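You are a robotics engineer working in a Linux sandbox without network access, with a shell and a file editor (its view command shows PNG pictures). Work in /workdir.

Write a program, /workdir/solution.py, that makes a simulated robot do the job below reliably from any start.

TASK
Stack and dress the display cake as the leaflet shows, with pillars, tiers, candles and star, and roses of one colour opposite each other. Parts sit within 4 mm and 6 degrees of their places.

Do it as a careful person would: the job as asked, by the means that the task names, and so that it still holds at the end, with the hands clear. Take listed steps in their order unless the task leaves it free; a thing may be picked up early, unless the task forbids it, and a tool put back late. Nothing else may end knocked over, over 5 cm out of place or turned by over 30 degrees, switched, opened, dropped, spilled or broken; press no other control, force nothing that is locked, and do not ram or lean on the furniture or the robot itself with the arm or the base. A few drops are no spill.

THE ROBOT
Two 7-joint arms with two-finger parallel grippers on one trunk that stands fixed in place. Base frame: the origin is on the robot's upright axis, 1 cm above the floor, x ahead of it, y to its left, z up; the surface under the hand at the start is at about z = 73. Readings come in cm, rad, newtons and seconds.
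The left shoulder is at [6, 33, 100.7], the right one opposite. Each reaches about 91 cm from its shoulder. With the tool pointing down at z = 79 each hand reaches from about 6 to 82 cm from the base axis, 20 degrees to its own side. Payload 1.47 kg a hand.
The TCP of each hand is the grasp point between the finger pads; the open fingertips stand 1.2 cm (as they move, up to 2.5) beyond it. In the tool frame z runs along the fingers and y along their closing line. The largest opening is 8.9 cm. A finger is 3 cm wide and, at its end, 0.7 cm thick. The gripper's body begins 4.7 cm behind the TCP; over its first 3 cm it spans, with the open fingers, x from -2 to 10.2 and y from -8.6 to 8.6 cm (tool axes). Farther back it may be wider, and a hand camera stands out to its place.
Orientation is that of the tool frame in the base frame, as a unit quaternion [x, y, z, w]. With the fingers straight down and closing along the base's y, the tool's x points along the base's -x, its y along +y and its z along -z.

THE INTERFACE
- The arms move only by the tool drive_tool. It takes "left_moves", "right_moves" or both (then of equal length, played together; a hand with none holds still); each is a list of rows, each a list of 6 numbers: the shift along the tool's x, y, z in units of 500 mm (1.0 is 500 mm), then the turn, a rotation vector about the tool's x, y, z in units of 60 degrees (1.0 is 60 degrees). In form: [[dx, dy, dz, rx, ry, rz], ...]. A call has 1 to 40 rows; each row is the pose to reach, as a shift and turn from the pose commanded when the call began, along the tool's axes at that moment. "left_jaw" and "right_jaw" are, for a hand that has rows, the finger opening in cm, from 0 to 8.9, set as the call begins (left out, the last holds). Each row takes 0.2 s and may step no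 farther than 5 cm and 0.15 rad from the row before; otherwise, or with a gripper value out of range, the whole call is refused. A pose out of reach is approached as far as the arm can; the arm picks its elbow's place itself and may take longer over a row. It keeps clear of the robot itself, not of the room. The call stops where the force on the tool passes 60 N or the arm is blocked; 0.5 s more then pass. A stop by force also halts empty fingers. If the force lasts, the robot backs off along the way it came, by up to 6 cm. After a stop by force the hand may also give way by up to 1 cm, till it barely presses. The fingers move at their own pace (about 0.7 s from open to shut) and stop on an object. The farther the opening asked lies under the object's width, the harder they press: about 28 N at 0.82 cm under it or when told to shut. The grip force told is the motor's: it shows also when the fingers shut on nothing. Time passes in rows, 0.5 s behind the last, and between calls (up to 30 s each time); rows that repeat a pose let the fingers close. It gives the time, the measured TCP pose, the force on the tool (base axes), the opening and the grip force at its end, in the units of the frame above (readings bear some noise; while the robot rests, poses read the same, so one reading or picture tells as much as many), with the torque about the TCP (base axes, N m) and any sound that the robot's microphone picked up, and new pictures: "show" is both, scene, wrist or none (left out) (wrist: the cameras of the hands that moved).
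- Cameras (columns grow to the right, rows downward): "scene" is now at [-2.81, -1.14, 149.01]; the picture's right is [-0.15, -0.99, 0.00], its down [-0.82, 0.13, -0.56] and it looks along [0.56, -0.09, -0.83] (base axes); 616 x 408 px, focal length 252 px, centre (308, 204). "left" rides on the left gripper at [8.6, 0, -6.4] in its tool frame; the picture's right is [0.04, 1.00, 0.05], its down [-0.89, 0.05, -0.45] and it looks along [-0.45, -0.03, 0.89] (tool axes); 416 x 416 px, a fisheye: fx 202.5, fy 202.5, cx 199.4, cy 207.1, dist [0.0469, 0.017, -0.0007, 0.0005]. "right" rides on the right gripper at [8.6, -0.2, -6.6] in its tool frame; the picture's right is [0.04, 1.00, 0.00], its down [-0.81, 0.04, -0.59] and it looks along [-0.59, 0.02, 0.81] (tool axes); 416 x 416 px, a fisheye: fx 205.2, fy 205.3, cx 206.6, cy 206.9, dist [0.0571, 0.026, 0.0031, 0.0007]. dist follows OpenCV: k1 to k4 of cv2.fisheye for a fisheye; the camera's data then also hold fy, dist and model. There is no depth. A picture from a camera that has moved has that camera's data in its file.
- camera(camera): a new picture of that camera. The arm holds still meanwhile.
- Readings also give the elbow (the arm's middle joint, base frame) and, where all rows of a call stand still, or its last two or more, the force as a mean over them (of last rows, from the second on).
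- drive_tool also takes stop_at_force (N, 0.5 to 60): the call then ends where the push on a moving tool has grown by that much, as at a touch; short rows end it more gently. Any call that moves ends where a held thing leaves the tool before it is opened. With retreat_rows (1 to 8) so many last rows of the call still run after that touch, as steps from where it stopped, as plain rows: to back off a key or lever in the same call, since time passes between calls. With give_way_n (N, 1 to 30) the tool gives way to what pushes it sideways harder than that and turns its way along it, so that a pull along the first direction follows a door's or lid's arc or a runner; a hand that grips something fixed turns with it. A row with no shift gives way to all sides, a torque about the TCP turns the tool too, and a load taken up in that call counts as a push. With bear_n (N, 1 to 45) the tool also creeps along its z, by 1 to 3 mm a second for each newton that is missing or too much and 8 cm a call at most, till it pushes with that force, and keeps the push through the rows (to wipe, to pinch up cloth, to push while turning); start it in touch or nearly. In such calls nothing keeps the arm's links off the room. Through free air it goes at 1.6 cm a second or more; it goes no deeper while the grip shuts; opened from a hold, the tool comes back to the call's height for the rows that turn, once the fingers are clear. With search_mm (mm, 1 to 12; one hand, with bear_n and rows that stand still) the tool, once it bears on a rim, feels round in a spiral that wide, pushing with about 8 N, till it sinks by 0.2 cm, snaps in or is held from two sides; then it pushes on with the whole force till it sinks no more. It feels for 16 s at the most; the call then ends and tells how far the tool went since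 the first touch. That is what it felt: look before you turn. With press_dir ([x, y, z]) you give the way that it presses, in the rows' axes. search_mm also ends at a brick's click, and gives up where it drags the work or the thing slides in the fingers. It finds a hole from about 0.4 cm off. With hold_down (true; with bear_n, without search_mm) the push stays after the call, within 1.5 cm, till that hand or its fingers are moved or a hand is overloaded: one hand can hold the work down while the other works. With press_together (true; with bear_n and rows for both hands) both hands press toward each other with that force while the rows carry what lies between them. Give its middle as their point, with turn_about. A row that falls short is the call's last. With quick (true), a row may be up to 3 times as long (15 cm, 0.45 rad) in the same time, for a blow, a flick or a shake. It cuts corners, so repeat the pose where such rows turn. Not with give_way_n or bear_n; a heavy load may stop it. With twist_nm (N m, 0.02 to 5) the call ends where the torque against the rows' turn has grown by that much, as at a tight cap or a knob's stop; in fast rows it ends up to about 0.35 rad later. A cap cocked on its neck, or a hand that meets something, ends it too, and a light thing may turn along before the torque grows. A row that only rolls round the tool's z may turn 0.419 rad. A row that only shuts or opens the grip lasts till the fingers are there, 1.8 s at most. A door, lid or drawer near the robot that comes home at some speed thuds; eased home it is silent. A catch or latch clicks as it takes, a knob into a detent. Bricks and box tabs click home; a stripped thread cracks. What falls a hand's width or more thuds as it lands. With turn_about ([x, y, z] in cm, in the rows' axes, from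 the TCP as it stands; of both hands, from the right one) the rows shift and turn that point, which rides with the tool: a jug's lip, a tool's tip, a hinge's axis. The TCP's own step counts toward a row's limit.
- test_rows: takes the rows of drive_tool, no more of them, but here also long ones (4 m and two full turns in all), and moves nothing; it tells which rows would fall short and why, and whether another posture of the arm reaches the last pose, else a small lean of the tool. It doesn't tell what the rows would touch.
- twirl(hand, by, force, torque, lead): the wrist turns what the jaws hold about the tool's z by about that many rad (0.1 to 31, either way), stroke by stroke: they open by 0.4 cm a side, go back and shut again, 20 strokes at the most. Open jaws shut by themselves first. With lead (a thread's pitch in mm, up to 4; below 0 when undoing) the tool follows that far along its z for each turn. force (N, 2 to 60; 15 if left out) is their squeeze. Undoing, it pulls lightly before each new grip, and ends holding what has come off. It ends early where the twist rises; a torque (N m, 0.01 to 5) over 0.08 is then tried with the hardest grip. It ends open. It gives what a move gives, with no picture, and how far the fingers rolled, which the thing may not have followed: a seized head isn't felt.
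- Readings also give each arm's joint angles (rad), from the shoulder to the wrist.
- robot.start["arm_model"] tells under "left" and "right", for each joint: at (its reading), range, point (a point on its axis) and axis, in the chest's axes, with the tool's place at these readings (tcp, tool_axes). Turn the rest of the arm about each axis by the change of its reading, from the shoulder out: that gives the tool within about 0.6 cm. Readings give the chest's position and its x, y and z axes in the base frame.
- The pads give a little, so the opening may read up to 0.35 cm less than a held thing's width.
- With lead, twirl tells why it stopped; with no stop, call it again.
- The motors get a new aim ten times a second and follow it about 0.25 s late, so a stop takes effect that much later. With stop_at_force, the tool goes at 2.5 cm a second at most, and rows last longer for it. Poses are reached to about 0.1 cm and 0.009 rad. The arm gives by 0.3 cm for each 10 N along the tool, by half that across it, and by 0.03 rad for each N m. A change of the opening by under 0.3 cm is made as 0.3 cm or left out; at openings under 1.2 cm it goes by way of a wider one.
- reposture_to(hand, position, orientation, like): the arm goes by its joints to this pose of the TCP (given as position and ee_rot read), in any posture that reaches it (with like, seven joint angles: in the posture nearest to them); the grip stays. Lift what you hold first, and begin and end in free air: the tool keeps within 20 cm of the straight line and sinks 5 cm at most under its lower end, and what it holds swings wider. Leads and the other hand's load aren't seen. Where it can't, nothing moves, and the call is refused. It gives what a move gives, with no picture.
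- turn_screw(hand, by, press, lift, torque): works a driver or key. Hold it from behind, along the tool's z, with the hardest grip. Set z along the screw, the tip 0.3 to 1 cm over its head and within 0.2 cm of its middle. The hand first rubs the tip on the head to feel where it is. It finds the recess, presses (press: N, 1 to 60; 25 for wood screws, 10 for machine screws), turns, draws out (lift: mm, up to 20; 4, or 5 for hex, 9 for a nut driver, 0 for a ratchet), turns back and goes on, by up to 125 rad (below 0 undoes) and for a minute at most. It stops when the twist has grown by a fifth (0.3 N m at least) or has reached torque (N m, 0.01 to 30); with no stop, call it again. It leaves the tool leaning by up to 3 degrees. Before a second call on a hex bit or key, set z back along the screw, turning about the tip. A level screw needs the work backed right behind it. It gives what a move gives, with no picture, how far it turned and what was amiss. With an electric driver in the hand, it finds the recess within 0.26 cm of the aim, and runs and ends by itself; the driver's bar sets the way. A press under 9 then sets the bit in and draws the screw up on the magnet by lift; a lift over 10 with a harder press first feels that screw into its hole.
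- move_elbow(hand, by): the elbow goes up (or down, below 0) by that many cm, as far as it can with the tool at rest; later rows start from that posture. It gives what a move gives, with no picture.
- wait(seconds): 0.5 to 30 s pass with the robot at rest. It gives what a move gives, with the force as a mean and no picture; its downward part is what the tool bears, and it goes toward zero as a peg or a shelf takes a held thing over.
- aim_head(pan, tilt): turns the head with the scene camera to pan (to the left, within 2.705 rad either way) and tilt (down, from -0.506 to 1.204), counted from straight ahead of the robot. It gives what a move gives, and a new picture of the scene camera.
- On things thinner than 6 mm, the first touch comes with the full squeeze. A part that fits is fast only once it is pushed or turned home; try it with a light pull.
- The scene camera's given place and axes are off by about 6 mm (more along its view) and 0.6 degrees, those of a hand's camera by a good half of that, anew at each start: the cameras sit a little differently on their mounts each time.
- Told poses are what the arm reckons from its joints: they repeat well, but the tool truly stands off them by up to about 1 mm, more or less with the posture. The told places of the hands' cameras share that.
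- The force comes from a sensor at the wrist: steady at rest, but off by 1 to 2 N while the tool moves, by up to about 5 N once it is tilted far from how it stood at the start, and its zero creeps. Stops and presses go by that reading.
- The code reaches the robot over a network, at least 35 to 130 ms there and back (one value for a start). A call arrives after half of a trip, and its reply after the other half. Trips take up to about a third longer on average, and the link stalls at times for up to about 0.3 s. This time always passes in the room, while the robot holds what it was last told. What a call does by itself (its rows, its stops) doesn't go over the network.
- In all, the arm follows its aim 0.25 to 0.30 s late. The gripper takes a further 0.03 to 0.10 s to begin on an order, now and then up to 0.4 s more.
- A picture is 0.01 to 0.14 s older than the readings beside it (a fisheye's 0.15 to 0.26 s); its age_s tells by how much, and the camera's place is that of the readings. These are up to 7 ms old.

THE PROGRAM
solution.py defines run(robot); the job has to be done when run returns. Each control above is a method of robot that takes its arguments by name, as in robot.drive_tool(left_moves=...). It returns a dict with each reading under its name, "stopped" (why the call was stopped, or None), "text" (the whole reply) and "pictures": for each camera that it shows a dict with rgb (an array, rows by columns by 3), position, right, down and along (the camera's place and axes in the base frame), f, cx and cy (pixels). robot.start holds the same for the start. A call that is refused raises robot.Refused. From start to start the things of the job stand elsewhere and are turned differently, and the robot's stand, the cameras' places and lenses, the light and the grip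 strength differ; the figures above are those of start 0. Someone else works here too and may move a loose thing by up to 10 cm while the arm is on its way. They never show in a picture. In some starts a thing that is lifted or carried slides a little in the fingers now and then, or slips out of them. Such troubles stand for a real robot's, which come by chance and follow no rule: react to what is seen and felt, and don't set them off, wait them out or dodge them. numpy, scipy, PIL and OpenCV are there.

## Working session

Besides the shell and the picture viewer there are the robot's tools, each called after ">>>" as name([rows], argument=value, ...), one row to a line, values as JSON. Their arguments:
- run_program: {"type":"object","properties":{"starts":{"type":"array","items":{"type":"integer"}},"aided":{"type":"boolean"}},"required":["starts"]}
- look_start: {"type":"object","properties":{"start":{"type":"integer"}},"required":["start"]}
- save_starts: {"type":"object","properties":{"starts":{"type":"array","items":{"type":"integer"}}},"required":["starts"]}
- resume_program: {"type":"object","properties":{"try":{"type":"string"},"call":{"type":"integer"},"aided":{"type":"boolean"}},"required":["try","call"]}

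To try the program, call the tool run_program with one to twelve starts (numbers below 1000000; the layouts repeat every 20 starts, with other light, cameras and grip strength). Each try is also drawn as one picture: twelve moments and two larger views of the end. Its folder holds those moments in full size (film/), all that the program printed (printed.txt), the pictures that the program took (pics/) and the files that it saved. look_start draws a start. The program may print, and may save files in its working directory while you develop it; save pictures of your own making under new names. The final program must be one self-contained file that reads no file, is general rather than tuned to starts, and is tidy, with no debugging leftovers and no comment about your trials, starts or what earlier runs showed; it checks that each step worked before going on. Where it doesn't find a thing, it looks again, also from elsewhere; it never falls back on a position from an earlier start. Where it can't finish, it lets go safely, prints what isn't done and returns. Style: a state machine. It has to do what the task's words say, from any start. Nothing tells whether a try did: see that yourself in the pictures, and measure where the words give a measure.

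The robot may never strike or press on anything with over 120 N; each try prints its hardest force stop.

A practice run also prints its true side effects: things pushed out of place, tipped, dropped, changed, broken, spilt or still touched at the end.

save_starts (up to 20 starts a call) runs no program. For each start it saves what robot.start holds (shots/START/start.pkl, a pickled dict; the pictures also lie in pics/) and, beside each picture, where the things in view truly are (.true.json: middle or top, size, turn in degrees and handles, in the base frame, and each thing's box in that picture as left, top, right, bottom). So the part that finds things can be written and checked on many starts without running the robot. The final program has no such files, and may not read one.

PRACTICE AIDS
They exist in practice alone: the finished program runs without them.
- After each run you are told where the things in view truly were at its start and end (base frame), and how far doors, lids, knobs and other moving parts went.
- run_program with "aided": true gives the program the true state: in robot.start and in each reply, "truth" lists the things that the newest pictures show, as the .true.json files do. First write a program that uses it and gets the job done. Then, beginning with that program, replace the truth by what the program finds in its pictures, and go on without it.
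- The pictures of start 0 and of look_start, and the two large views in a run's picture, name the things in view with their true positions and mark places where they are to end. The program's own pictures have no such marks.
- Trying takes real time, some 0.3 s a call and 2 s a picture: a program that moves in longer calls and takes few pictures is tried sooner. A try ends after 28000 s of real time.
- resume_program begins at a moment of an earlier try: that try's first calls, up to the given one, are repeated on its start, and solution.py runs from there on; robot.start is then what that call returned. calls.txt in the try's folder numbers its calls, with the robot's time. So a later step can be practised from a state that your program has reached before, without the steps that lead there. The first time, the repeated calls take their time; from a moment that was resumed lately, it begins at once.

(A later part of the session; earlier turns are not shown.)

```bash
cd /workdir && cat src/50_plan.py
```

```text
# ---------------------------------------------------------------------------------- planning

STAND_OFF = 7.0     # how far behind a grip the hand looks at the part
UPRIGHT = 25        # degrees of lean beyond which a part counts as fallen
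HOVER = 1.6         # how far over its seat a part's foot is aimed


def crowding(centres, radii, obstacles, margin=0.0):
    """For each set of balls a cost that grows as it nears the obstacles; infinite if it touches."""
    cost = np.zeros(len(centres))
    for obstacle in obstacles:
        free = ((obstacle.distance(centres) - 1.15 * radii - 0.05 - margin) / (0.6 + 0.7 * radii)).min(1)
        cost += np.where(free < 0, np.inf, 10 * np.maximum(1 - free, 0) ** 2)
    return cost


def opening_for(part, grip):
    """The opening that clears the part, also if it lies along the closing line or slips along."""
    askew = 2 * abs(grip[2, 1]) * part.shape.grip
    return min(max(part.shape.width + 1.6, askew + 1) + 3 * np.sqrt(part.speed), WIDE_OPEN)


def free_drop(shape, grip):
    """How far over its seat a part with a peg must be let go from this grip, lest the fingertips touch the cake."""
    tips = np.vstack([hand_balls(shape.width + 0.5)[:4] * (1, side, 1, 1) for side in (-1, 1)])
    lowest = (apply(grip, tips[:, :3])[:, 2] - tips[:, 3]).min()
    return 0 if shape.soft else max(shape.peg + 0.15 - lowest, 0)


def grip_on(shape, pitch, offset, bite):
    """The tool's pose in the part's frame: tipped about the closing line, off the pads' middle by
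    offset, and with the fingertips that far (bite) beyond the point that they take."""
    return shift(z=shape.grip) @ turn("y", -pitch) @ DOWNWARD @ shift(offset, 0, bite - fingertip(shape.width))


def fouls(part, grip):
    """Whether the open hand would run into the part itself at this grip."""
    balls = hand_balls(opening_for(part, grip))
    return (part.shape.distance(apply(grip, balls[:, :3])) < balls[:, 3]).any()


def grips_for(part):
    """Grips on a part as (cost, tool's pose in the part's frame), the best first."""
    shape, options = part.shape, []
    if lean(part.pose) > UPRIGHT:
        bites = (1.5, 1.1, 0.8, 0.5, 0.3, 0.15)
        for pitch, offset, bite in itertools.product((-140, *span(120, 15)), span(1, 0.5), bites):
            if -45 <= lean(part.pose) - abs(pitch) <= 65:
                cost = abs(pitch) / 12 + 2 * (pitch < 0) + 4 * offset ** 2 + 2.5 / bite
                options.append((cost, grip_on(shape, pitch, offset, bite)))
    else:
        for pitch, offset, shallow in itertools.product(span(45, 15), span(0.7, 0.7), (0, 0.6)):
            sine, cosine = np.sin(np.radians(pitch)), np.cos(np.radians(pitch))
            bite = (shape.grip - shape.tips - shallow - 1.3 * abs(sine) + offset * sine) / cosine
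            if shape.name in ROSES:
                bite = max(bite, 0.8 - shallow / 2)
            if bite > 0.4:
                cost = abs(pitch) / 8 + (pitch / 20) ** 2 + 2 * (pitch < 0) + 4 * abs(offset) + 20 * shallow
                options.append((cost, grip_on(shape, pitch, offset, bite)))
    return sorted(((cost, grip) for cost, grip in options if not fouls(part, grip)), key=lambda option: option[0])


class Planner:
    """Chooses hands, grips and ways that keep clear of everything in the scene."""

    def __init__(self, arms, scene):
        self.arms, self.scene = arms, scene
        self.shunned = []       # (arm, tool pose) of what has been tried in vain

    def other(self, arm):
        return next(each for each in self.arms if each is not arm)

    def obstacles(self, *left_out):
        return [thing for thing in self.scene.things + self.scene.fixtures if thing not in left_out]

    @staticmethod
    def hand_cost(tools, gap, obstacles):
        """The cost of each row of tool poses (rows, steps, 4, 4) for the hand alone."""
        balls = hand_balls(gap)
        centres = apply(tools, balls[:, :3]).reshape(len(tools), -1, 3)
        return crowding(centres, np.tile(balls[:, 3], tools.shape[1]), obstacles)

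    @staticmethod
    def arm_cost(arm, tools, cost, obstacles):
        """Adds to each row's finite cost what its worst pose costs the arm.

        Once the hand is loaded, it may fall short of the last pose, which is only the way back.
        """
        cost, open_rows = cost.copy(), np.isfinite(cost)
        if open_rows.any():
            joints, strain = arm.solve(tools[open_rows].reshape(-1, 4, 4))
            strain = strain.reshape(-1, tools.shape[1])
            strain[:, -1] = np.minimum(strain[:, -1], 20 if arm.load else np.inf)
            cost[open_rows] += (strain + crowding(*arm.arm_balls(joints), obstacles).reshape(strain.shape)).max(1)
        return cost

    def stance_costs(self, arms, tools, gap, lift, obstacles):
        """For each arm, the cost of working at each tool pose, with the ways up and back from it."""
        steps = np.stack([tools, shift(z=lift) @ tools, tools @ shift(z=-STAND_OFF),
                          tools @ shift(z=-1.5), tools @ shift(z=-4), shift(z=lift / 2) @ tools], 1)
        cost = np.where(tools[:, 2, 2] < 0.05, 0.5 * (1 + tools[:, 0, 0]), np.inf)
        open_rows = np.isfinite(cost)
        if open_rows.any():
            cost[open_rows] += self.hand_cost(steps[open_rows], gap, obstacles)
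        return [self.arm_cost(arm, steps[:, :3], cost + self.reluctance(arm, tools), obstacles) for arm in arms]

    def reluctance(self, arm, tools):
        """A cost for tool poses that are like ones tried in vain."""
        return sum(8.0 * (norm((tools - tool)[:, :3] * (1, 1, 1, 0.1), axis=(1, 2)) < 1.3)
                   for which, tool in self.shunned if which is arm)

    def hover_height(self, part, seat):
        """How far over its seat the part hangs free of its neighbours."""
        heights = part.shape.peg + HOVER + np.arange(8.0)
        skin = apply(shift(z=heights) @ seat.pose, part.shape.points[::7])
        free = np.min([thing.distance(skin).min(1) for thing in self.obstacles(part)], 0)
        return heights[np.argmax(free > 1.0)]

    def taking_costs(self, arms, part, grips):
        """For each arm, the cost of taking the part with each of some like grips."""
        opening = max((opening_for(part, grip) for grip in grips), default=0)
        return self.stance_costs(arms, part.pose @ grips, opening, part.shape.peg + 1.5, self.obstacles(part))

    def seating_costs(self, arms, part, seat, spins, grip):
        """For each arm, the cost of putting the part in from this grip, at each spin about the seat's axis."""
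        shape, drop = part.shape, free_drop(part.shape, grip)
        if drop > shape.peg - shape.entry + 0.2 * (part.carrier in arms):       # a part settles in the grip
            return np.full((len(arms), len(spins)), np.inf)
        tools, lift = seat.pose @ shift(z=drop + 0.3) @ spins @ grip, self.hover_height(part, seat)
        return np.add(self.stance_costs(arms, tools, shape.width + 1, lift, self.obstacles(part)), 6 * drop ** 3)

    def choose_grip(self, part, seat):
        """The best (cost, arm, tool's pose in the part's frame) to take the part and bring it to the seat, if any."""
        shape, best = part.shape, (np.inf, None, None)
        spins, matching = turn("z", shape.spins), (shape.spins[:, None] - shape.spins) % (shape.period or 15) == 0
        for cost, grip in grips_for(part):
            if cost + 1 > best[0]:
                break
            level = np.abs((part.pose @ spins @ grip)[:, 2, 1]) < 0.2
            totals = self.taking_costs(self.arms, part, spins[level] @ grip)
            if not np.isfinite(totals).any():
                continue
            if seat:
                gives = self.seating_costs(self.arms, part, seat, spins, grip)
                totals = [take + np.where(matching, give, np.inf).min(1)[level] for take, give in zip(totals, gives)]
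            for arm, total in zip(self.arms, totals):
                total += cost + 0.03 * abs(part.middle[1] - arm.pivots[0, 1])
                if total.min() < best[0]:
                    best = (total.min(), arm, spins[level][total.argmin()] @ grip)
        return best

    def choose_pinch(self, rose):
        """The best (cost, arm, tool's pose in the rose's frame) to take its bloom anyhow, out of a tight place."""
        best, upright = (np.inf, None, None), inv(rose.pose) @ shift(*rose.middle - rose.shape.grip * UP)
        pitch, offset, bite, flip = grid(span(45, 15), span(1, 0.5), (0.8, 0.4), (0, 180))
        pinches = turn("z", flip) @ grip_on(rose.shape, pitch, offset, bite)
        for bearing in range(0, 180, 10):
            grips = upright @ turn("z", bearing) @ pinches
            for arm, total in zip(self.arms, self.taking_costs(self.arms, rose, grips)):
                total += 10 * np.abs(grips[:, 2, 1]) + 4 * offset ** 2 + 2.5 / bite
                if total.min() < best[0]:
                    best = (total.min(), arm, grips[total.argmin()])
        return best

    def choose_errand(self, seats, parts):
        """The (seat, part, arm, grip) to go on with. With no seat, the part has to be laid down anew first."""
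        def offers(seat, choice):
            return [(*self.choose_grip(part, seat), seat, part) for part in choice if not seat or seat.takes(part)]

        fallen = [part for part in parts if lean(part.pose) > UPRIGHT and any(seat.takes(part) for seat in seats)]
        pinches = ([(*self.choose_pinch(part), None, part)] for part in fallen if part.shape.name in ROSES)
        for options in itertools.chain((offers(seat, fallen) for seat in (*seats, None)),
                                       (offers(seat, parts) for seat in seats), pinches):
            cost, arm, grip, seat, part = min(options, key=lambda option: option[0], default=[np.inf] * 5)
            if np.isfinite(cost):
                return seat, part, arm, grip
        raise NoWay(f"no hand can bring the {seats[0].shape.name} to its seat")

    def choose_spin(self, arm, seat):
        """The turn about its seat's axis in which the held part is best put in; None if there is no room."""
        part = arm.load
        spins = turn("z", np.arange(0, 360, part.shape.period or 5))
        tools = seat.pose @ spins @ inv(part.local)
        cost, = self.seating_costs([arm], part, seat, spins, inv(part.local))
        cost += 0.4 * norm(rotation_vector(inv(arm.pose) @ tools), axis=1)
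        mouth = apply(seat.pose, (part.shape.peg + 0.3) * UP[None])
        cost += [2.0 * any(thing.hides(mouth, eye)[0] for thing in self.scene.others(part))
                 for eye, in apply(tools, HAND_EYE[None])]
        return spins[cost.argmin()] if np.isfinite(cost.min()) else None

    def choose_rest(self, arm):
        """The tool's pose that sets the held part down on a free spot of the table, much as it will rest there."""
        part, obstacles = arm.load, self.obstacles(arm.load)
        spin, tilt = grid(np.arange(0, 360, 30), span(65, 5))
        tools = turn("z", spin) @ turn("y", tilt) @ DOWNWARD
        tools = inv(shift(*(tools @ part.local @ shift(z=part.shape.height / 2))[:, :3, 3].T)) @ tools
        balls = hand_balls(arm.slack_gap())
        part_low = apply(tools @ part.local, part.shape.points)[..., 2].min(1) - part.shape.profile[0, 1]
        hand_low = (apply(tools, balls[:, :3])[..., 2] - 1.3 * balls[:, 3]).min(1)
        tools = shift(z=0.1 - np.minimum(part_low, hand_low)) @ tools
        unrest = 0.5 * np.abs(lean(tools @ part.local) - part.shape.rest) + 6 * np.maximum(part_low - hand_low, 0)
        tools, unrest = (each[unrest < unrest.min() + 8] for each in (tools, unrest))
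        for spot in self.scene.free_spots()[:30]:
            cost, = self.stance_costs([arm], shift(*spot) @ tools, arm.slack_gap(), 2 * HOVER, obstacles)
            if np.isfinite(cost).any():
                return shift(*spot) @ tools[np.argmin(cost + unrest)]
        raise NoWay(f"no room to set the {part.shape.name} down")

    def choose_showing(self, arm):
        """A pose from which the other hand looks level at the held part, and poses that turn the part before it."""
        other, obstacles, side = self.other(arm), self.obstacles(arm.load), np.sign(arm.pivots[0, 1])
        x, y, z, bearing = grid((30, 37, 44), side * np.array([6, 13, 20]), (28, 35, 42), (45, 60, 75))
        spots = shift(x, y, self.scene.level + z) @ turn("z", side * bearing)
        watches = spots @ turn("y", 90) @ turn("z", 180) @ shift(-HAND_EYE[0] - 3, 0, -7)
        tools = spots[:, None] @ turn("z", np.arange(0, 360, 60)) @ DOWNWARD
        joints, cost = other.solve(watches)
        cost += crowding(*other.balls(joints, WIDE_OPEN), obstacles, 2.0)
        joints, strain = arm.solve(tools.reshape(-1, 4, 4))
        cost += np.minimum(strain + crowding(*arm.arm_balls(joints), obstacles), 20).reshape(len(spots), -1).mean(1)
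        best = np.argmin(cost)
        if cost[best] > 15:
            raise NoWay(f"no room to show the {arm.load.shape.name} to the other hand")
        return watches[best], tools[best, np.argsort(joints[:, 6].reshape(len(spots), -1)[best])]

    def viewpoints(self, arm, point, aims):
        """Tool poses, turned unlike each other, that have the point at these places in the tool frame."""
        ahead, aside, spin = grid((-15, 0, 15, 30, 45), span(22, 22), np.arange(0, 360, 30))
        turned = shift(*point) @ turn("x", aside) @ turn("y", -ahead) @ turn("z", spin) @ DOWNWARD
        chosen, novelty = [], np.full(len(turned), 3.0)
        for aim in aims:
            tools = turned @ inv(shift(*aim))
            joints, cost = arm.solve(tools)
            cost += crowding(*arm.balls(joints, WIDE_OPEN), self.obstacles() + [self.other(arm)], 1.5)
            cost += np.hypot(ahead, aside) / 20 + 0.5 * tools[:, 0, 0] - 5 * novelty
            pick = np.argmin(cost)
            if np.isfinite(cost[pick]):
                chosen.append((joints[pick, 6], tools[pick]))
                novelty = np.minimum(novelty, norm(turned - turned[pick], axis=1) @ (1, 0, 1.5, 0))
        return [tool for _, tool in sorted(chosen, key=lambda choice: choice[0])]

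    def route(self, arm, goal):
        """Poses and postures that lead to the goal over what stands between, no higher than need be."""
        def climb(end, height, pull):
            """Stops on the way from an end up to that height, drawn in toward the shoulder by a share (pull)."""
            rise = max(height - end[2, 3], 0)
            upward = [shift(z=min(rise, 7) if pull else rise) @ end] if rise > 1 else []
            return upward + [shift(*(pull * (arm.pivots[0] - end[:3, 3])[:2]), rise) @ end] * bool(pull)

        obstacles = self.obstacles(arm.load) + [self.other(arm)]
        here, gap, best = arm.pose, arm.read("finger_gap"), (np.inf, None)
        for over, pull in itertools.product(np.arange(0, 44, 4), (0, 0.12, 0.25)):
            height, detour = min(here[2, 3], goal[2, 3]) + over, 0.2 * over + 15 * pull
            if detour > best[0]:
                continue
            stops = np.array(climb(here, height, pull) + climb(goal, height, pull)[::-1] + [goal])
            joints, strain = arm.solve(stops)
            stops, joints = (each[np.r_[np.isfinite(strain[:-1]), True]] for each in (stops, joints))
            postures = np.vstack([arm.read("joint angles"), joints])
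            path = np.vstack([np.linspace(a, b, 3 + int(np.abs((b - a) * (30, 30, 30, 30, 20, 20, 8)).max()))
                              for a, b in zip(postures, postures[1:])])
            centres, radii = arm.balls(path, gap)
            free = np.array([(obstacle.distance(centres) - radii).min(1) for obstacle in obstacles])
            wanted = np.minimum(np.minimum(free[:, 0], free[:, -1]), 2.5) - 0.1
            short = np.maximum(wanted - free.min(1), 0)
            if (short <= np.maximum(0.5 * wanted, 0.1)).all() and detour + 5 * short.sum() < best[0]:
                best = (detour + 5 * short.sum(), list(zip(stops, joints)))
        if best[1] is None:
            raise NoWay(f"no clear way for the {arm.side} hand")
        return best[1]

    def travel(self, arm, goal):
        try:
            for stop, joints in self.route(arm, goal) if norm(goal - arm.commanded) > 0.01 else []:
                arm.swing(stop, joints)
        except NoWay:
            self.shunned.append((arm, goal))
            raise

    def park(self, arm, *ways):
        """Take the hand to its own side, from where its camera overlooks the table.

        It goes high up if the other arm is near that place, or is bound for a point that is.
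        """
        x, y, z = arm.pivots[0]
        goal = shift(x + 24, y + 3, z + 7) @ turn("z", -30 * np.sign(y)) @ DOWNWARD
        room = self.other(arm).distance(apply(goal, hand_balls(WIDE_OPEN)[:, :3])).min()
        if room < 9 or any(norm(point[:2] - goal[:2, 3]) < 24 for point in ways):
            goal = shift(z=28) @ goal
        self.travel(arm, goal)
```

```bash
cd /workdir && cat src/60_job.py
```

```text
# --------------------------------------------------------------------------------------- job

CALIBRATION_AIMS = ((3, 0, 7), (7, 6, 10), (3, 0, 8.5), (7, -6, 10), (-1, 0, 16), (12, 0, 14), (2, 0, 7.5))
TOUCH = 3.5         # N at which a move toward the cake or a part is stopped
PATIENCE = 20       # troubles with one part after which the job is given up
STILL = 0.04        # cm a second under which a fallen rose counts as lying still
WAY_TIME, GRASP_TIME = 12.0, 5.8     # seconds that the hand takes to get over a part, and from there to take it
IN_PLACE = 0.3      # how far from its seat a part may be seen and count as home


@dataclass(eq=False)
class Seat:
    """The place of one part on the cake, and the part once it is there."""
    step: int
    shape: Shape
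    under: "Seat"
    local: np.ndarray
    part: Thing = None

    @property
    def pose(self):
        return (self.under.part or self.under).pose @ self.local

    def takes(self, part):
        return part.shape.name == self.shape.name

    def suits(self, where):
        """Whether a part at this pose is home. It cannot truly sit too low."""
        error = inv(self.pose) @ where
        return np.hypot(norm(error[:2, 3]), max(error[2, 3], 0)) < IN_PLACE and lean(error) < 6


def lay_out(cake, shapes, roses, angle):
    """The seats in the leaflet's order. The star and the first roses line up at the angle on the cake."""
    def in_hole(step, name, under, index):
        centre, _ = under.shape.holes[index]
        return Seat(step, shapes[name], under, shift(*(centre - shapes[name].peg * UP)) @ turn("z", angle))

    bottom = Seat(1, cake.shape, None, None, cake)
    seats = [in_hole(2, roses[(index + angle // 90) % 2], bottom, index) for index in range(4)]
    seats += [in_hole(3, "pillar", bottom, index) for index in range(4, 8)]
    rise = seats[-1].local[2, 3] + shapes["pillar"].deck - shapes["middle tier"].peg
    middle = Seat(4, shapes["middle tier"], bottom, shift(z=rise))
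    top = Seat(5, shapes["top tier"], middle, shift(z=middle.shape.deck))
    candles = [in_hole(6, "candle", middle, index) for index in range(4)]
    return seats + [middle, top, *candles, in_hole(7, "star", top, 0)]


def probe_offsets(spacing, count=33):
    """Places at which to feel for a hole, as shifts along and across the hand's view; the likeliest first."""
    along, across = grid(span(5, 1), span(3, 1))
    x, y = spacing * (along + across % 2 / 2), spacing * across * np.sqrt(0.75)
    return list(shift(x, y)[np.argsort(np.hypot(x, 1.7 * y), kind="stable")[:count]])


class State(Enum):
    OVERVIEW = auto()
    SURVEY = auto()
    CHOOSE = auto()
    INSPECT = auto()
    PURSUE = auto()
    SEARCH = auto()
    LOCATE = auto()
    GRASP = auto()
    EXAMINE = auto()
    CARRY = auto()
    AIM = auto()
    INSERT = auto()
    RELEASE = auto()
    VERIFY = auto()
    SET_DOWN = auto()
    RECOVER = auto()
    FINISH = auto()
    DONE = auto()


class Job:
    """The state machine. Each state is a method that does one step and gives the next state."""

    def __init__(self, robot):
        self.link = Link(robot)
        self.arms = [Arm(self.link, side) for side in ("left", "right")]
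        self.head = Camera("scene", np.eye(4), np.ones(3))
        self.scene = Scene([arm.pivots[1] for arm in self.arms])
        self.planner = Planner(self.arms, self.scene)
        self.seats = []
        self.troubles = 0               # since the last part went home
        self.inspected = 2              # the leaflet's step before which the cake was last found in order
        self.last_known = None          # where to begin looking for a lost part
        self.touched = False            # whether the held part has met the cake since it was last measured
        self.slipped = False            # whether the part last taken has left the fingers by itself
        self.seat = self.part = self.grip = self.spin = self.held_view = self.probes = None

    def run(self):
        state = State.OVERVIEW
        while state is not State.DONE:
            state = self.step(state)

    def step(self, state):
        try:
            return getattr(self, state.name.lower())()
        except Trouble as trouble:
            print(f"{state.name.lower()}: {trouble}")
            self.troubles += 1
            return State.RECOVER if self.troubles < PATIENCE else State.FINISH

    # Helpers of the states.

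    def views_of(self, arm, point, aims):
        """Pictures of a point from those viewpoints that the hand can get to."""
        self.planner.park(self.planner.other(arm), point)
        views = []
        for tool in self.planner.viewpoints(arm, point, aims):
            with suppress(NoWay):
                self.planner.travel(arm, tool)
                if not arm.load:
                    arm.set_jaw(WIDE_OPEN)
                views.append(arm.look())
        return views

    def table_views(self, arm):
        """Pictures of this hand's side of the table; from other places after each trouble."""
        x, y, z = self.scene.cake.pose[:3, 3]
        side, sway = np.sign(arm.pivots[0, 1]), min(self.troubles, 3) * ring(2, 5)[2 * self.troubles % 5]
        spots = [(x + ahead, y - 4 + side * aside, z) for ahead, aside in ((12, 26), (-3, 30), (-16, 20))]
        return [view for spot in spots for view in self.views_of(arm, spot + sway, [(1, 0, 20)])]

    def close_views(self, point):
        """Some pictures of a point from unlike sides, and from as near as there is room."""
        views = []
        for distance, arm in itertools.product((10, 18), self.arms[::1 if point[1] > 0 else -1]):
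            if len(views) < 3:
                views += self.views_of(arm, point, [(2, 0, distance)] * 4)
        return views

    def glance(self, shape, point, distance):
        """Where a picture from over the point shows a fallen rose; None if it does not."""
        for self.arm in (self.arm, self.planner.other(self.arm)):
            for view in self.views_of(self.arm, point, [(3, 0, distance)]):
                return self.scene.glimpse(shape, view, point, distance + PUSH)
        return None

    def foresee(self, rose, seconds):
        """From two pictures, set how fast a fallen rose slips along and where it will lie in so many seconds."""
        spots, times = [rose.middle], []
        for _ in range(2):
            self.arm.pause()
            view = self.arm.look()
            times.append(self.link.reading["clock"] - view.age)
            spots.append(self.scene.glimpse(rose.shape, view, spots[-1], PUSH))
            if spots[-1] is None:
                raise Trouble(f"the {rose.shape.name} is out of sight")
        self.last_known, drift = spots[2], (spots[2] - spots[1]) / (times[1] - times[0])
        rose.local = shift(*drift * seconds) @ lying_pose(rose.shape, spots[2], self.scene.level, view)
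        rose.speed = norm(drift)

    def lose(self, thing):
        """Strike a thing off the list, so that it is searched for."""
        self.last_known = thing.middle
        self.scene.forget(thing)
        for seat in self.seats:
            if seat.part not in self.scene.things:
                seat.part = None

    def confirm(self, part, keen=None):
        """Look at the part that is to be taken."""
        if not self.scene.track(part, [self.arm.look()], keen):
            self.planner.shunned.append((self.arm, self.arm.pose))
            self.lose(part.carrier if part.carrier and part.carrier.shape.name in HOLDERS.values() else part)
            raise Trouble(f"the {part.shape.name} is no longer where it was")

    def settle(self, part, seat, views):
        """List a part as the views show it at a seat: home, or loose and to be taken anew, or not at all."""
        where, score = seated_pose(part, views, self.scene.things)
        if score > SEEN:
            self.scene.things.append(part)
            if seat.suits(where) and not self.slipped:
                seat.part = part
            else:
                part.put(where, part.carrier)

    def tool_over_seat(self, height):
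        return self.seat.pose @ shift(z=height) @ self.spin @ inv(self.part.local)

    def hover(self):
        return self.tool_over_seat(self.planner.hover_height(self.part, self.seat))

    def let_go(self, where, carrier):
        arm, part = self.arm, self.arm.load
        arm.set_jaw(arm.slack_gap())
        part.put(where, carrier)
        arm.load, arm.way_out = None, arm.pose @ shift(z=-STAND_OFF)
        arm.back_out()

    # The states.

    def overview(self):
        """Find the cake, the leaflet and the wall from afar."""
        for arm in self.arms:
            arm.camera = Camera(arm.side, np.eye(4), np.ones(3))
            arm.tuck_in()
            self.planner.park(arm)
        self.link.call("aim_head", pan=-0.15 + 0.1 * wrapped(self.troubles, 3), tilt=0.92)
        self.scene.outline_room([arm.look() for arm in self.arms] + [self.link.look(self.head)])
        return State.SURVEY

    def survey(self):
        """Calibrate on the cake, list the parts and read the leaflet."""
        scene, views = self.scene, []
        for arm in self.arms:
            views += self.views_of(arm, scene.cake.middle, CALIBRATION_AIMS) + self.table_views(arm)
        scene.measure(views)
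        scene.take_stock(scene.missing(), views)
        roses = read_leaflet(scene.leaflet, views, scene.things)
        across = 90 * round((90 - heading(scene.cake.pose)) / 90)
        self.seats = lay_out(scene.cake, scene.shapes, roses, across)
        return State.CHOOSE

    def choose(self):
        """Pick the next seat, and the part, hand and grip for it."""
        missing = set(self.scene.missing())
        if missing:
            return State.PURSUE if missing <= set(ROSES) and self.last_known is not None else State.SEARCH
        self.scene.close_list()
        vacant = [seat for seat in self.seats if seat.part is None]
        step = vacant[0].step if vacant else self.seats[-1].step + 1
        if vacant:
            seats = sorted((seat for seat in vacant if seat.step == step), key=lambda seat: -seat.pose[0, 3])
            loose = self.scene.others(*(seat.part for seat in self.seats))
            try:
                self.seat, self.part, self.arm, self.grip = self.planner.choose_errand(seats, loose)
            except NoWay:
                for part in loose:
                    if lean(part.pose) > UPRIGHT or any(seat.takes(part) for seat in seats):
                        self.lose(part)
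                raise
        if step != self.inspected:
            self.inspected = step
            return State.INSPECT
        return State.LOCATE if vacant else State.FINISH

    def inspect(self):
        """Look the cake over: where it stands, and that it still bears all that was put on."""
        scene, arm = self.scene, self.arm
        tiers = [scene.cake] + [seat.part for seat in self.seats if seat.part and seat.shape.soft]
        views = self.views_of(arm, tiers[-1].middle, [(3, 0, 10)] * 2) if not arm.load else []
        views += self.views_of(arm, tiers[-1].middle, [(2, 0, 18)] * (4 - len(views)))
        scene.follow_cake(views)
        for part in [seat.part for seat in self.seats if seat.part]:
            if part in tiers:
                scene.track(part, views)
            if absent(part, views, scene.others(part)):
                self.lose(part)
                raise Trouble(f"the {part.shape.name} is not in its seat")
        return State.CARRY if arm.load else State.CHOOSE

    def pursue(self):
        """Go after a lost rose at once, for on its side it may be slipping away along the table."""
        scene, spot = self.scene, self.last_known
        shape = scene.shapes[scene.missing()[0]]
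        for distance in (22, 8):
            spot = self.glance(shape, spot, distance)
            if spot is None:
                return State.SEARCH
        rose = Thing(shape, shift(*spot))
        self.foresee(rose, WAY_TIME + GRASP_TIME)
        if rose.speed < STILL:
            return State.CHOOSE if scene.pick_out(shape.name, spot, self.close_views(spot)) else State.SEARCH
        scene.things.append(rose)
        scene.close_list()
        seats = [seat for seat in self.seats if seat.takes(rose) and not seat.part]
        self.seat, self.part, self.arm, self.grip = self.planner.choose_errand(seats, [rose])
        return State.LOCATE

    def search(self):
        """Look for what is missing: in a seat, standing as at the start, or anyhow. Roses topple easily."""
        scene, views = self.scene, []
        near = scene.cake.middle if self.last_known is None else self.last_known
        for arm in self.arms:
            views += self.views_of(arm, near, [(2, 0, 16)] * 2)
            views += self.views_of(arm, scene.cake.middle, [(2, 0, 26)] * 2) + self.table_views(arm)
        scene.follow_cake(views)
        for seat in self.seats:
            if seat.under.part and not seat.part and seat.shape.name in scene.missing():
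                part = Thing(seat.shape, seat.local, seat.under.part)
                if seated_pose(part, views, scene.things)[1] > SEEN:
                    self.settle(part, seat, self.close_views(part.middle))
        scene.take_stock([name for name in scene.missing() if name not in ROSES], views)
        for name in [] if set(scene.missing()) & set(HOLDERS.values()) else scene.missing():
            spots = scene.suspects(name, views, near)[:4]
            shape = scene.shapes[name]
            for spot in spots:
                scene.beware(spot, shape.radius + 1, spot[2] + shape.girth)
            if spots and not any(scene.pick_out(name, spot, self.close_views(spot)) for spot in spots):
                self.last_known = spots[0]
        if scene.missing():
            self.troubles += 3
            raise Trouble(f"not found: {', '.join(scene.missing())}")
        return State.CHOOSE

    def locate(self):
        """Bring the hand over the part and see just where that is."""
        arm, part, planner = self.arm, self.part, self.planner
        tool = part.pose @ self.grip @ shift(z=-STAND_OFF)
        planner.park(planner.other(arm), tool[:3, 3])
        arm.set_jaw(min(opening_for(part, self.grip), arm.read("finger_gap")))
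        planner.travel(arm, tool)
        arm.set_jaw(opening_for(part, self.grip))
        if not part.speed:
            self.confirm(part)
            return State.GRASP
        self.foresee(part, GRASP_TIME)
        if not np.isfinite(planner.taking_costs([arm], part, self.grip[None])).all():
            raise NoWay(f"no room to take the {part.shape.name}")
        return State.GRASP

    def grasp(self):
        """Go down, centre the fingers on the part, take it and lift it."""
        arm, part, shape = self.arm, self.part, self.part.shape
        arm.way_out = part.pose @ self.grip @ shift(z=-STAND_OFF)
        arm.glide(arm.way_out)
        if arm.glide(part.pose @ self.grip, 2.5, stop_at_force=2 * TOUCH):
            self.planner.shunned.append((arm, arm.pose))
            raise Trouble(f"the hand met something on its way to the {shape.name}")
        if not part.speed:
            self.confirm(part, keen=arm.pose[:3, 1])
            arm.glide(part.pose @ self.grip, 1.0)
        arm.take(shape)
        if not arm.holds(shape):
            self.planner.shunned.append((arm, arm.pose))
            raise Trouble(f"the fingers missed the {shape.name}")
        part.put(part.pose, arm)
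        part.speed, arm.load, arm.way_out = 0.0, part, shift(z=shape.peg + 1.5) @ arm.pose
        self.held_view, self.probes = arm.look(), probe_offsets(shape.catch)
        self.touched = self.slipped = False
        arm.back_out()
        if not self.seat:
            return State.SET_DOWN
        return State.EXAMINE if lean(part.pose) > UPRIGHT else State.CARRY

    def examine(self):
        """Turn the part before the other hand's camera, to see how it sits in the fingers."""
        arm, other, part = self.arm, self.planner.other(self.arm), self.part
        watch, tools = self.planner.choose_showing(arm)
        self.planner.park(other)
        self.planner.travel(arm, tools[0])
        self.planner.travel(other, watch)
        views = []
        for tool in tools:
            with suppress(NoWay):
                self.planner.travel(arm, tool)
                views.append(arm.cover(other.look()))
                views[-1].told = inv(arm.pose) @ views[-1].told
        self.held_view, self.touched = arm.look(), False
        self.planner.park(other)
        local, score = shown_pose(part, views)
        if score < SEEN or not arm.holds(part.shape):
            raise Trouble(f"the {part.shape.name} is not to be seen in the fingers")
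        if norm((local - part.local)[:3, 3]) > 0.7 * part.shape.catch:
            self.probes = probe_offsets(part.shape.catch, len(self.probes))
        part.local = local
        return State.CARRY

    def carry(self):
        """Bring the part over its seat."""
        self.spin = self.planner.choose_spin(self.arm, self.seat)
        if self.spin is None:
            return State.SET_DOWN
        self.planner.park(self.planner.other(self.arm), self.hover()[:3, 3])
        self.planner.travel(self.arm, self.hover())
        return State.AIM

    def aim(self):
        """See just where the seat is, and whether the part has slid in the fingers."""
        arm, part, base = self.arm, self.part, self.seat.under.part
        view = arm.look()
        if not arm.holds(part.shape):
            raise Trouble(f"the {part.shape.name} has left the fingers")
        poor = part.shape.soft or unit(view.eye - base.middle)[2] < 0.5     # a view past a tier, or a grazing one
        if not self.scene.track(base, [view], np.zeros(3) if poor else None):
            self.inspected = None
            raise Trouble(f"the {base.shape.name} is no longer where it was")
        if unmoved(part, self.held_view, view):
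            self.held_view = view
        else:
            slide = None if self.touched else slide_of(part, view)
            if slide is None:
                self.troubles += 1
                return State.EXAMINE
            if abs(slide) > 0.25:
                part.put(shift(z=slide) @ part.pose, arm)
        if not part.shape.soft:
            part.put(trimmed_pose(part, view, self.scene.others(part)), arm)
        return State.INSERT

    def insert(self):
        """Lower the part into its seat by touch; where it meets the rim, try a little beside."""
        arm, part, shape = self.arm, self.part, self.part.shape
        drop = free_drop(shape, inv(part.local))
        offset = pad_frame(part) @ self.probes.pop(0) @ inv(pad_frame(part))
        arm.way_out = offset @ self.hover()
        arm.glide(arm.way_out, 3.0)
        unloaded = arm.read("contact_force")[2]
        for height, speed in (shape.peg + 0.35, 1.5), (shape.peg - 0.5, 0.3), (drop + 0.2, 1.0), (drop, 0.3):
            stopped = arm.glide(offset @ self.tool_over_seat(max(height, drop)), speed, stop_at_force=TOUCH)
            if stopped or arm.read("contact_force")[2] - unloaded > TOUCH / 2:
                break
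        depth = shape.peg - (inv(self.seat.pose) @ part.pose)[2, 3]
        if depth > min(shape.entry, max(shape.peg - drop - 0.2, 0.28)) or not arm.holds(shape):
            return State.RELEASE
        self.touched = True
        arm.back_out()
        if not self.probes:
            raise Trouble(f"the {shape.name} does not go in")
        return State.EXAMINE if depth < -0.3 or len(self.probes) % (4 if shape.wobble else 10) == 0 else State.AIM

    def release(self):
        self.seat.part = self.part
        self.let_go(self.seat.pose, self.seat.under.part)
        return State.VERIFY

    def verify(self):
        """See that the part has gone home; in doubt, look from more sides."""
        part, seat = self.part, self.seat
        where, score = seated_pose(part, [self.arm.look()], self.scene.others(part))
        if score < SEEN or not seat.suits(where):
            views = self.close_views(part.middle)
            self.lose(part)
            self.settle(part, seat, views)
        if seat.part is None:
            raise Trouble(f"the {part.shape.name} has not gone home")
        self.troubles, self.planner.shunned = 0, []
        return State.CHOOSE

    def set_down(self):
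        """Lay the part on the table, to be taken anew."""
        arm = self.arm
        tool = self.planner.choose_rest(arm)
        self.planner.park(self.planner.other(arm), tool[:3, 3])
        self.planner.travel(arm, shift(z=2 * HOVER) @ tool)
        arm.glide(tool, 1.0, stop_at_force=TOUCH)
        self.let_go(self.part.pose, None)
        self.lose(self.part)
        raise Trouble(f"the {self.part.shape.name} had to be set down")

    def recover(self):
        """Get the hand clear after a trouble, and go on from what it holds."""
        arm = self.arm
        if not self.seats:
            return State.OVERVIEW
        for rose in [thing for thing in self.scene.things if thing.speed]:
            self.scene.forget(rose)
        if arm.load and not arm.holds(arm.load.shape):
            self.lose(arm.load)
            arm.load, self.slipped = None, True
        if arm.way_out is not None and not arm.load:
            arm.set_jaw(max(self.part.shape.width + 1, arm.read("finger_gap")))
        arm.back_out()
        if not arm.load:
            return State.CHOOSE
        ready = self.seat and all(seat.part for seat in self.seats if seat.step < self.seat.step)
        if not ready or not self.probes or self.troubles % 4 == 0:
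            return State.SET_DOWN
        return State.CARRY if self.inspected else State.INSPECT

    def finish(self):
        """Let go of anything still held, take the hands clear and tell what is not done."""
        with suppress(Trouble):
            self.recover()
        with suppress(Trouble):
            if self.arm.load:
                self.set_down()
        for arm in self.arms:
            with suppress(Trouble):
                self.planner.park(arm)
        vacant = [seat.shape.name for seat in self.seats if seat.part is None] if self.seats else ["the whole job"]
        print("Not done: " + ", ".join(vacant) if vacant else "The cake is stacked and dressed.")
        return State.DONE


def run(robot):
    Job(robot).run()
```

```bash
cd /workdir && cat src/30_scene.py
```

```text
# ------------------------------------------------------------------------------------- scene

TABLE_LEVEL = 73.5                          # roughly; it is measured
WORK_CENTRE, WORK_REACH = (55, -8), 52      # the part of the table that is searched
CLUTTER = 10.0                              # how high the things on the table stand
PUSH = 10.0                                 # how far someone else may move a thing
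SEEN = 0.4                                  # the share of its outline that tells a thing is there
SURE = 0.55                                 # the same, where nothing else speaks for it
PLAIN = 0.7                                 # the same, for a tier to count as upright from afar
GLIMPSED = 0.2                              # how clear a patch of paint must be in a single view
HOLDERS = {"pillar": "pillar holder", "candle": "candle holder", "star": "candle holder"}


def calibrate(cake, views):
    """Set the hand cameras' mounts and colour gains from their views of the bottom tier's holes.

    Gives the pose of the tier's foot and the scale of the kit.
    """
    shape = cake.shape
    views = [view for view in views if Outline(shape, cake.pose, view, []).on_hole.sum() > shape.on_hole.sum() / 2]
    foot = scan(shape, shift(*grid(span(1.5, 0.5), span(1.5, 0.5), span(1.5, 0.5))) @ cake.pose, views, [], 0.5)
    foot = hole_turn(shape, fit(shape, foot, views, [], np.array([1, 1, 1, 0, 0, 0])), views, [])
    deck = foot @ shift(z=shape.deck)
    cameras = list({view.camera.name: view.camera for view in views}.values())
    seen = []
    for view in views:
        where = scan(shape, shift(*grid(span(0.8, 0.2), span(0.8, 0.2))) @ foot, [view], [], 0.2)
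        where = fit(shape, where, [view], [], np.array([0.5, 0.5, 0.5, 0.01, 0.01, 0.03]), deck)
        for outline in outlines(shape, where, [view], []):
            outline.match(where, 1.5)
            outline.trust *= outline.on_hole
            seen.append(outline)

    def errors(trial):
        turning, growth, own = trial[0], trial[1], trial[2:].reshape(len(cameras), 9)
        sized = turn("z", turning) @ np.diag([1 + growth] * 3 + [1]) @ shift(z=-shape.deck)
        result = [own[:, :3].ravel() / 0.4, own[:, 3:6].ravel() / 0.01]
        for camera, values in zip(cameras, own):
            camera.mount = twist(values[:6])
            place = shift(*values[6:]) @ deck @ sized
            result += [outline.misfit(place) for outline in seen if outline.view.camera is camera]
        return np.concatenate(result)

    best = least_squares(errors, np.zeros(2 + 9 * len(cameras)), method="lm")
    if best.cost > 0.15 * sum(outline.trust.sum() for outline in seen):
        raise Trouble("the views of the bottom tier do not agree")
    scale = shape.scale * (1 + best.x[1])
    deck = shift(*best.x[2:].reshape(-1, 9)[:, 6:].mean(0)) @ deck @ turn("z", best.x[0])
    return deck @ shift(z=-KINDS[shape.name].deck * scale), scale


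def balance(cake, views):
    """Take out each camera's colour cast, by the icing on the bottom tier."""
    spots = apply(cake.pose, np.vstack([ring(radius * cake.shape.scale, 24, cake.shape.deck) for radius in (2, 5.5)]))
    for camera in {view.camera.name: view.camera for view in views}.values():
        camera.gains = np.ones(3)
        colours = np.vstack([view.sample(view.project(spots)[None])[0][view.shows(view.project(spots))]
                             for view in views if view.camera is camera])
        if len(colours) > 20:
            unclipped = colours[colours.max(1) <= max(0.9, np.percentile(colours.max(1), 15))]
            gains = np.array(ICING) / np.median(unit(unclipped), 0)
            camera.gains = gains / gains.mean()


def find_cake(views):
    """The bottom tier, roughly, from afar."""
    offsets, options = shift(*grid(span(3, 0.6), span(1.8, 0.6), span(1.8, 0.6))), []
    nominal = Shape("bottom tier", 1.0)
    spots, _ = blobs("cream", nominal.girth, TABLE_LEVEL + nominal.deck, views, WORK_CENTRE, WORK_REACH)
    for x, y, _ in spots[:4]:
        balance(Thing(nominal, shift(x, y, TABLE_LEVEL)), views)
        for scale in 1 + span(0.08, 0.04):
            shape = Shape(nominal.name, scale)
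            where = scan(shape, offsets @ shift(x, y, TABLE_LEVEL), views, [], 0.5)
            where = fit(shape, where, views, [], np.array([1, 1, 0.7, 0, 0, 0]))
            options.append((agreement(shape, where[None], views, [], 0.5)[0], Thing(shape, where)))
    return best_of(options, 0.35, "the bottom tier")


def find_leaflet(poses, views, cake, slack):
    """The leaflet, of whatever width, near one of the poses."""
    options = []
    for width in np.arange(37, 49, 2.5 * slack):
        card = Leaflet(width)
        where = fit(card, scan(card, poses, views, [cake], slack), views, [cake], np.array([1, 1, 0.3, 0, 0.01, 0.05]))
        options.append((agreement(card, where[None], views, [cake], slack / 2)[0], Thing(card, where)))
    return best_of(options, 0.35, "the leaflet")


def read_leaflet(leaflet, views, blockers):
    """The roses that the plan has left and right, in line with the star, and the other ones."""
    spots, hues = apply(leaflet.pose, leaflet.shape.roses), [[], []]
    for view in views:
        pixels = view.project(spots)
        seen = view.shows(pixels) & (unit(view.eye - spots) @ leaflet.pose[:3, :3] @ leaflet.shape.front > 0.3)
        for blocker in blockers:
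            seen &= ~blocker.hides(spots.reshape(-1, 3), view.eye).reshape(seen.shape)
        redness = np.log(view.sample(pixels) + 0.02) @ (1, -2, 1)
        for i in range(4):
            hues[i % 2].extend(redness[i, seen[i]])
    difference = np.median(hues[0]) - np.median(hues[1]) if all(hues) else 0
    if abs(difference) < 0.15:
        raise Trouble("the leaflet's plan cannot be read")
    return ROSES if difference > 0 else ROSES[::-1]


def find_wall(views, level):
    """A frame on the table's right edge, where the wall begins; its y points into the room."""
    y, angle = grid(np.arange(-70, -42, 0.4), span(15, 1))
    frames = shift(WORK_CENTRE[0], y, level) @ turn("z", angle)
    line, score = span(24, 1)[:, None] * (1, 0, 0), 0.0
    for view in views:
        table, wall = (view.project(apply(frames, line + (0, aside, 0))) for aside in (1.5, -3))
        rise = np.log((view.sample(wall)[..., 2] + 0.04) / (view.sample(table)[..., 2] + 0.04))
        score += (rise.clip(-0.8, 0.8) * view.shows(table) * view.shows(wall)).mean(1)
    return frames[np.argmax(score + 0.01 * y)]


def best_of(options, least, what):
    score, best = max(options, key=lambda option: option[0], default=(0, None))
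    if score < least:
        raise Trouble(f"{what} is not to be seen")
    return best


class Scene:
    """What is known of the table: the kit's things, and the fixtures to keep clear of."""

    def __init__(self, shoulders):
        self.things, self.shapes = [], {}
        self.haunts = []                # where lost things may stand
        self.area = None                # an outline within which there is table for sure
        self.table = Thing(Solid((200, 200, 0, -100, 0)), shift(z=TABLE_LEVEL))
        self.cake = self.leaflet = self.wall = None
        self.known_to = -100.0          # left of this y the table may bear things that are not listed
        self.trunk = [Thing(Solid((0, 0, 9, 0, z - 6)), shift(x, y)) for x, y, z in shoulders]
        self.trunk.append(Thing(Solid((0, 0, 8, 0, 150)), shift(-8)))

    @property
    def level(self):
        return self.table.pose[2, 3]

    @property
    def fixtures(self):
        unknown = Thing(Solid((200, 100, 0, -100, CLUTTER)), shift(y=self.known_to + 100), self.table)
        result = [*self.trunk, *self.haunts, self.table, unknown]
        if self.leaflet:
            rear, = apply(inv(self.wall) @ self.leaflet.pose, self.leaflet.shape.extent[None] * (1, 0.5, 0))
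            result += [self.leaflet, Thing(Solid((200, 50, 0, 0, 300)), self.wall @ shift(y=-50, z=-100)),
                       Thing(Solid((50, 200, 0, 0, 300)), self.wall @ shift(rear[0] + 50, z=-100))]
        return result

    def others(self, *left_out):
        return [thing for thing in self.things if thing not in left_out]

    def of_kind(self, name):
        return [thing for thing in self.things if thing.shape.name == name]

    def missing(self):
        return [name for name, kind in KINDS.items() if len(self.of_kind(name)) < kind.count]

    def outline_room(self, views):
        """Find the bottom tier, the leaflet and the wall from afar."""
        cake = find_cake(views)
        balance(cake, views)
        x, y, angle = grid(np.arange(10, 38), np.arange(-42, -5), span(18, 3))
        self.leaflet = find_leaflet(shift(*cake.pose[:3, 3]) @ shift(x, y, LEAFLET_FOOT) @ turn("z", angle),
                                    views, cake, 0.7)
        self.cake, self.things, self.table.local = cake, [cake], shift(z=cake.pose[2, 3])
        self.wall = find_wall(views, self.level)

    def measure(self, views):
        """From close views of the bottom tier: the cameras, the kit's scale and the table's level."""
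        balance(self.cake, views)
        for _ in range(2):
            where, scale = calibrate(self.cake, views)
            self.shapes = {name: Shape(name, scale) for name in KINDS}
            self.cake.shape, self.cake.local, self.table.local = self.shapes["bottom tier"], where, shift(z=where[2, 3])
        if any(absent(self.cake, [view], []) for view in views if view.eye[2] > self.cake.middle[2]):
            raise Trouble("the bottom tier has been moved")
        x, y, angle = grid(span(3, 0.5), span(3, 0.5), span(3, 1.5))
        poses = shift(x, y, self.level + LEAFLET_FOOT - self.leaflet.pose[2, 3]) @ self.leaflet.pose @ turn("z", angle)
        self.leaflet = find_leaflet(poses, views, self.cake, 0.4)

    def vacant(self, points, room):
        """Which points have that much room from every known thing."""
        return np.min([thing.distance(points) for thing in (*self.things, *self.trunk, self.leaflet)], 0) > room

    def standing(self, shape, views):
        """Sightings (pose, score, carrier) of a shape that stands on the table."""
        spots, _ = blobs(shape.paint, shape.girth, self.level + shape.body, views, WORK_CENTRE, WORK_REACH)
        for x, y, _ in spots[self.vacant(spots, 0.8 * shape.girth)][:6]:
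            where = shift(x, y, self.level)
            if not shape.block.any():
                where, _ = located(shape, where, views, self.things, 0.4 * shape.girth)
            yield *upright_pose(shape, where, views, self.things, 0.5), None

    def slotted(self, shape, views):
        """Sightings of a shape that stands in a hole of its holder."""
        for holder in self.of_kind(HOLDERS[shape.name]):
            for centre, _ in holder.shape.holes:
                where = holder.pose @ shift(*centre) @ shift(z=-shape.peg)
                if self.vacant(Thing(shape, where).middle[None], 1.0)[0]:
                    yield *upright_pose(shape, where, views, self.things, 0), holder

    def take_stock(self, names, views):
        """Add to the list whichever of these missing things the views show upright, on the table or in a holder."""
        for name in sorted(names, key=lambda name: -self.shapes[name].girth):
            shape = self.shapes[name]
            least = PLAIN if shape.soft else SEEN
            sightings = list(self.slotted(shape, views) if name in HOLDERS else self.standing(shape, views))
            for where, score, carrier in sorted(sightings, key=lambda sighting: -sighting[1]):
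                thing = Thing(shape, where)
                if score > least and name in self.missing() and self.vacant(thing.middle[None], 0.5 * shape.girth)[0]:
                    thing.put(where, carrier)
                    self.things.append(thing)

    def close_list(self):
        """With all things found, the table between them is known to be free, and the wall to lie beyond them."""
        self.haunts = []
        room = min(apply(inv(self.wall), thing.middle[None])[0, 1] - thing.shape.girth for thing in self.things)
        self.wall = self.wall @ shift(y=min(room, 0))
        self.known_to = max(self.known_to, *(thing.middle[1] + thing.shape.girth + 2 for thing in self.things))
        if self.area is None:
            corners = [thing.pose[:2, 3] for thing in self.things + [self.leaflet]]
            self.area = cv2.convexHull(np.float32(corners))

    def free_spots(self):
        """Points on the table, well away from its edges; those with the most room first."""
        x, y = grid(*(centre + span(WORK_REACH, 3) for centre in WORK_CENTRE))
        spots = np.array([(*spot, self.level) for spot in zip(x * 1.0, y * 1.0)
                          if cv2.pointPolygonTest(self.area, spot, True) > 2])
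        standing = [thing for thing in self.things + self.fixtures if not thing.carrier and thing is not self.table]
        return spots[np.argsort(-np.min([thing.distance(spots + UP) for thing in standing], 0))]

    def glimpse(self, shape, view, near, reach):
        """The middle of a patch of the shape's paint on the table, apart from all known things; or None."""
        for thing in [thing for thing in self.things + [self.leaflet] if not thing.speed]:
            view.cover(apply(thing.pose, thing.shape.points))
        spots, scores = blobs(shape.paint, shape.girth, self.level + shape.girth, [view], near, reach)
        for spot in spots[scores > GLIMPSED][:1]:
            points = spot + shift(*grid(*[span(2 * shape.girth, 0.05)] * 2))[:, :3, 3]
            pixels = view.project(points)
            painted = likeness(view.sample(pixels[None])[0], PAINTS[shape.paint])
            return np.average(points, 0, view.shows(pixels) * painted)
        return None

    def suspects(self, name, views, near):
        """Points on the table, or on what stands on it, where a fallen part may be; the likeliest first."""
        shape, found = self.shapes[name], []
        floors = [(self.level, WORK_CENTRE, WORK_REACH)]
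        floors += [(thing.pose[2, 3] + thing.shape.deck, thing.middle, thing.shape.radius + max(shape.girth, 1))
                   for thing in self.things if thing.shape.deck and max(thing.shape.girth, shape.girth) > 2]
        for level, centre, reach in floors:
            spots, scores = blobs(shape.paint, shape.girth, level + shape.girth, views, centre, reach)
            scores = scores / (25 + norm((spots - near)[:, :2], axis=1))
            found += [pair for pair, free in zip(zip(scores, spots), self.vacant(spots, 0.1)) if free]
        spots = []
        for _, spot in sorted(found, key=lambda pair: -pair[0]):
            if all(norm(spot - other) > shape.height / 3 for other in spots):
                spots.append(spot)
        return spots

    def pick_out(self, name, spot, views):
        """Add a part to the list if these close views show it near the spot, however it lies."""
        shape = self.shapes[name]
        spots, _ = blobs(shape.paint, shape.girth, spot[2], views, spot, 3)
        for spot in spots[self.vacant(spots, 0.1)][:1]:
            where, score = tumbled(shape, spot, views, self.things)
            if lean(where) < 6:
                where, score = upright_pose(shape, shift(*where[:3, 3]), views, self.things, 0.2)
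            if score > SURE and self.vacant(Thing(shape, where).middle[None], 0.3 * shape.girth)[0]:
                flat = name == "star" and abs(where[2, 1]) > 0.7
                self.things.append(Thing(shape.by_its_points() if flat else shape, where))
                return True
        return False

    def beware(self, point, reach, top):
        """Keep clear of a place where something unlisted may be."""
        self.haunts.append(Thing(Solid((0, 0, reach, self.level, top)), shift(*point[:2])))

    def forget(self, thing):
        """Strike a thing and its riders off the list, but keep clear of where they may be."""
        for rider in [each for each in self.things if each.carrier is thing]:
            self.forget(rider)
        self.things.remove(thing)
        if not isinstance(thing.carrier, Arm):
            self.beware(thing.middle, thing.shape.radius + (PUSH if thing.carrier is None else 0), thing.top)
        elif thing.shape.soft:
            top = max(each.top for each in self.things)
            self.beware(self.cake.middle, self.cake.shape.radius, top + thing.shape.height)

    def track(self, thing, views, keen=None):
        """Bring a thing's pose up to date; false if the views do not show it where it was.

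        Views that are keen in one direction only, or in none, are not trusted with small shifts in the others.
        """
        where, score = located(thing.shape, thing.pose, views, self.others(thing), 0.5)
        change = Thing(thing.shape, where).middle - thing.middle
        if keen is not None and norm(change) < 0.6:
            where = shift(*keen * (keen @ change)) @ thing.pose
        if score > SEEN:
            thing.put(where, thing.carrier)
        return score > SEEN

    def follow_cake(self, views):
        """Bring the cake's pose up to date, also if it has been pushed some way."""
        cake = self.cake
        if not self.track(cake, views):
            where = scan(cake.shape, shift(*grid(*[span(PUSH + 2, 0.6)] * 2)) @ cake.pose, views, [], 0.5)
            where, score = located(cake.shape, where, views, [], 0.6)
            if score < SEEN / 2:
                raise Trouble("the cake is not to be seen")
            cake.local = where
            cake.local = turned_to_fit(cake.shape, where, views, self.others(cake))
            self.track(cake, views)
```

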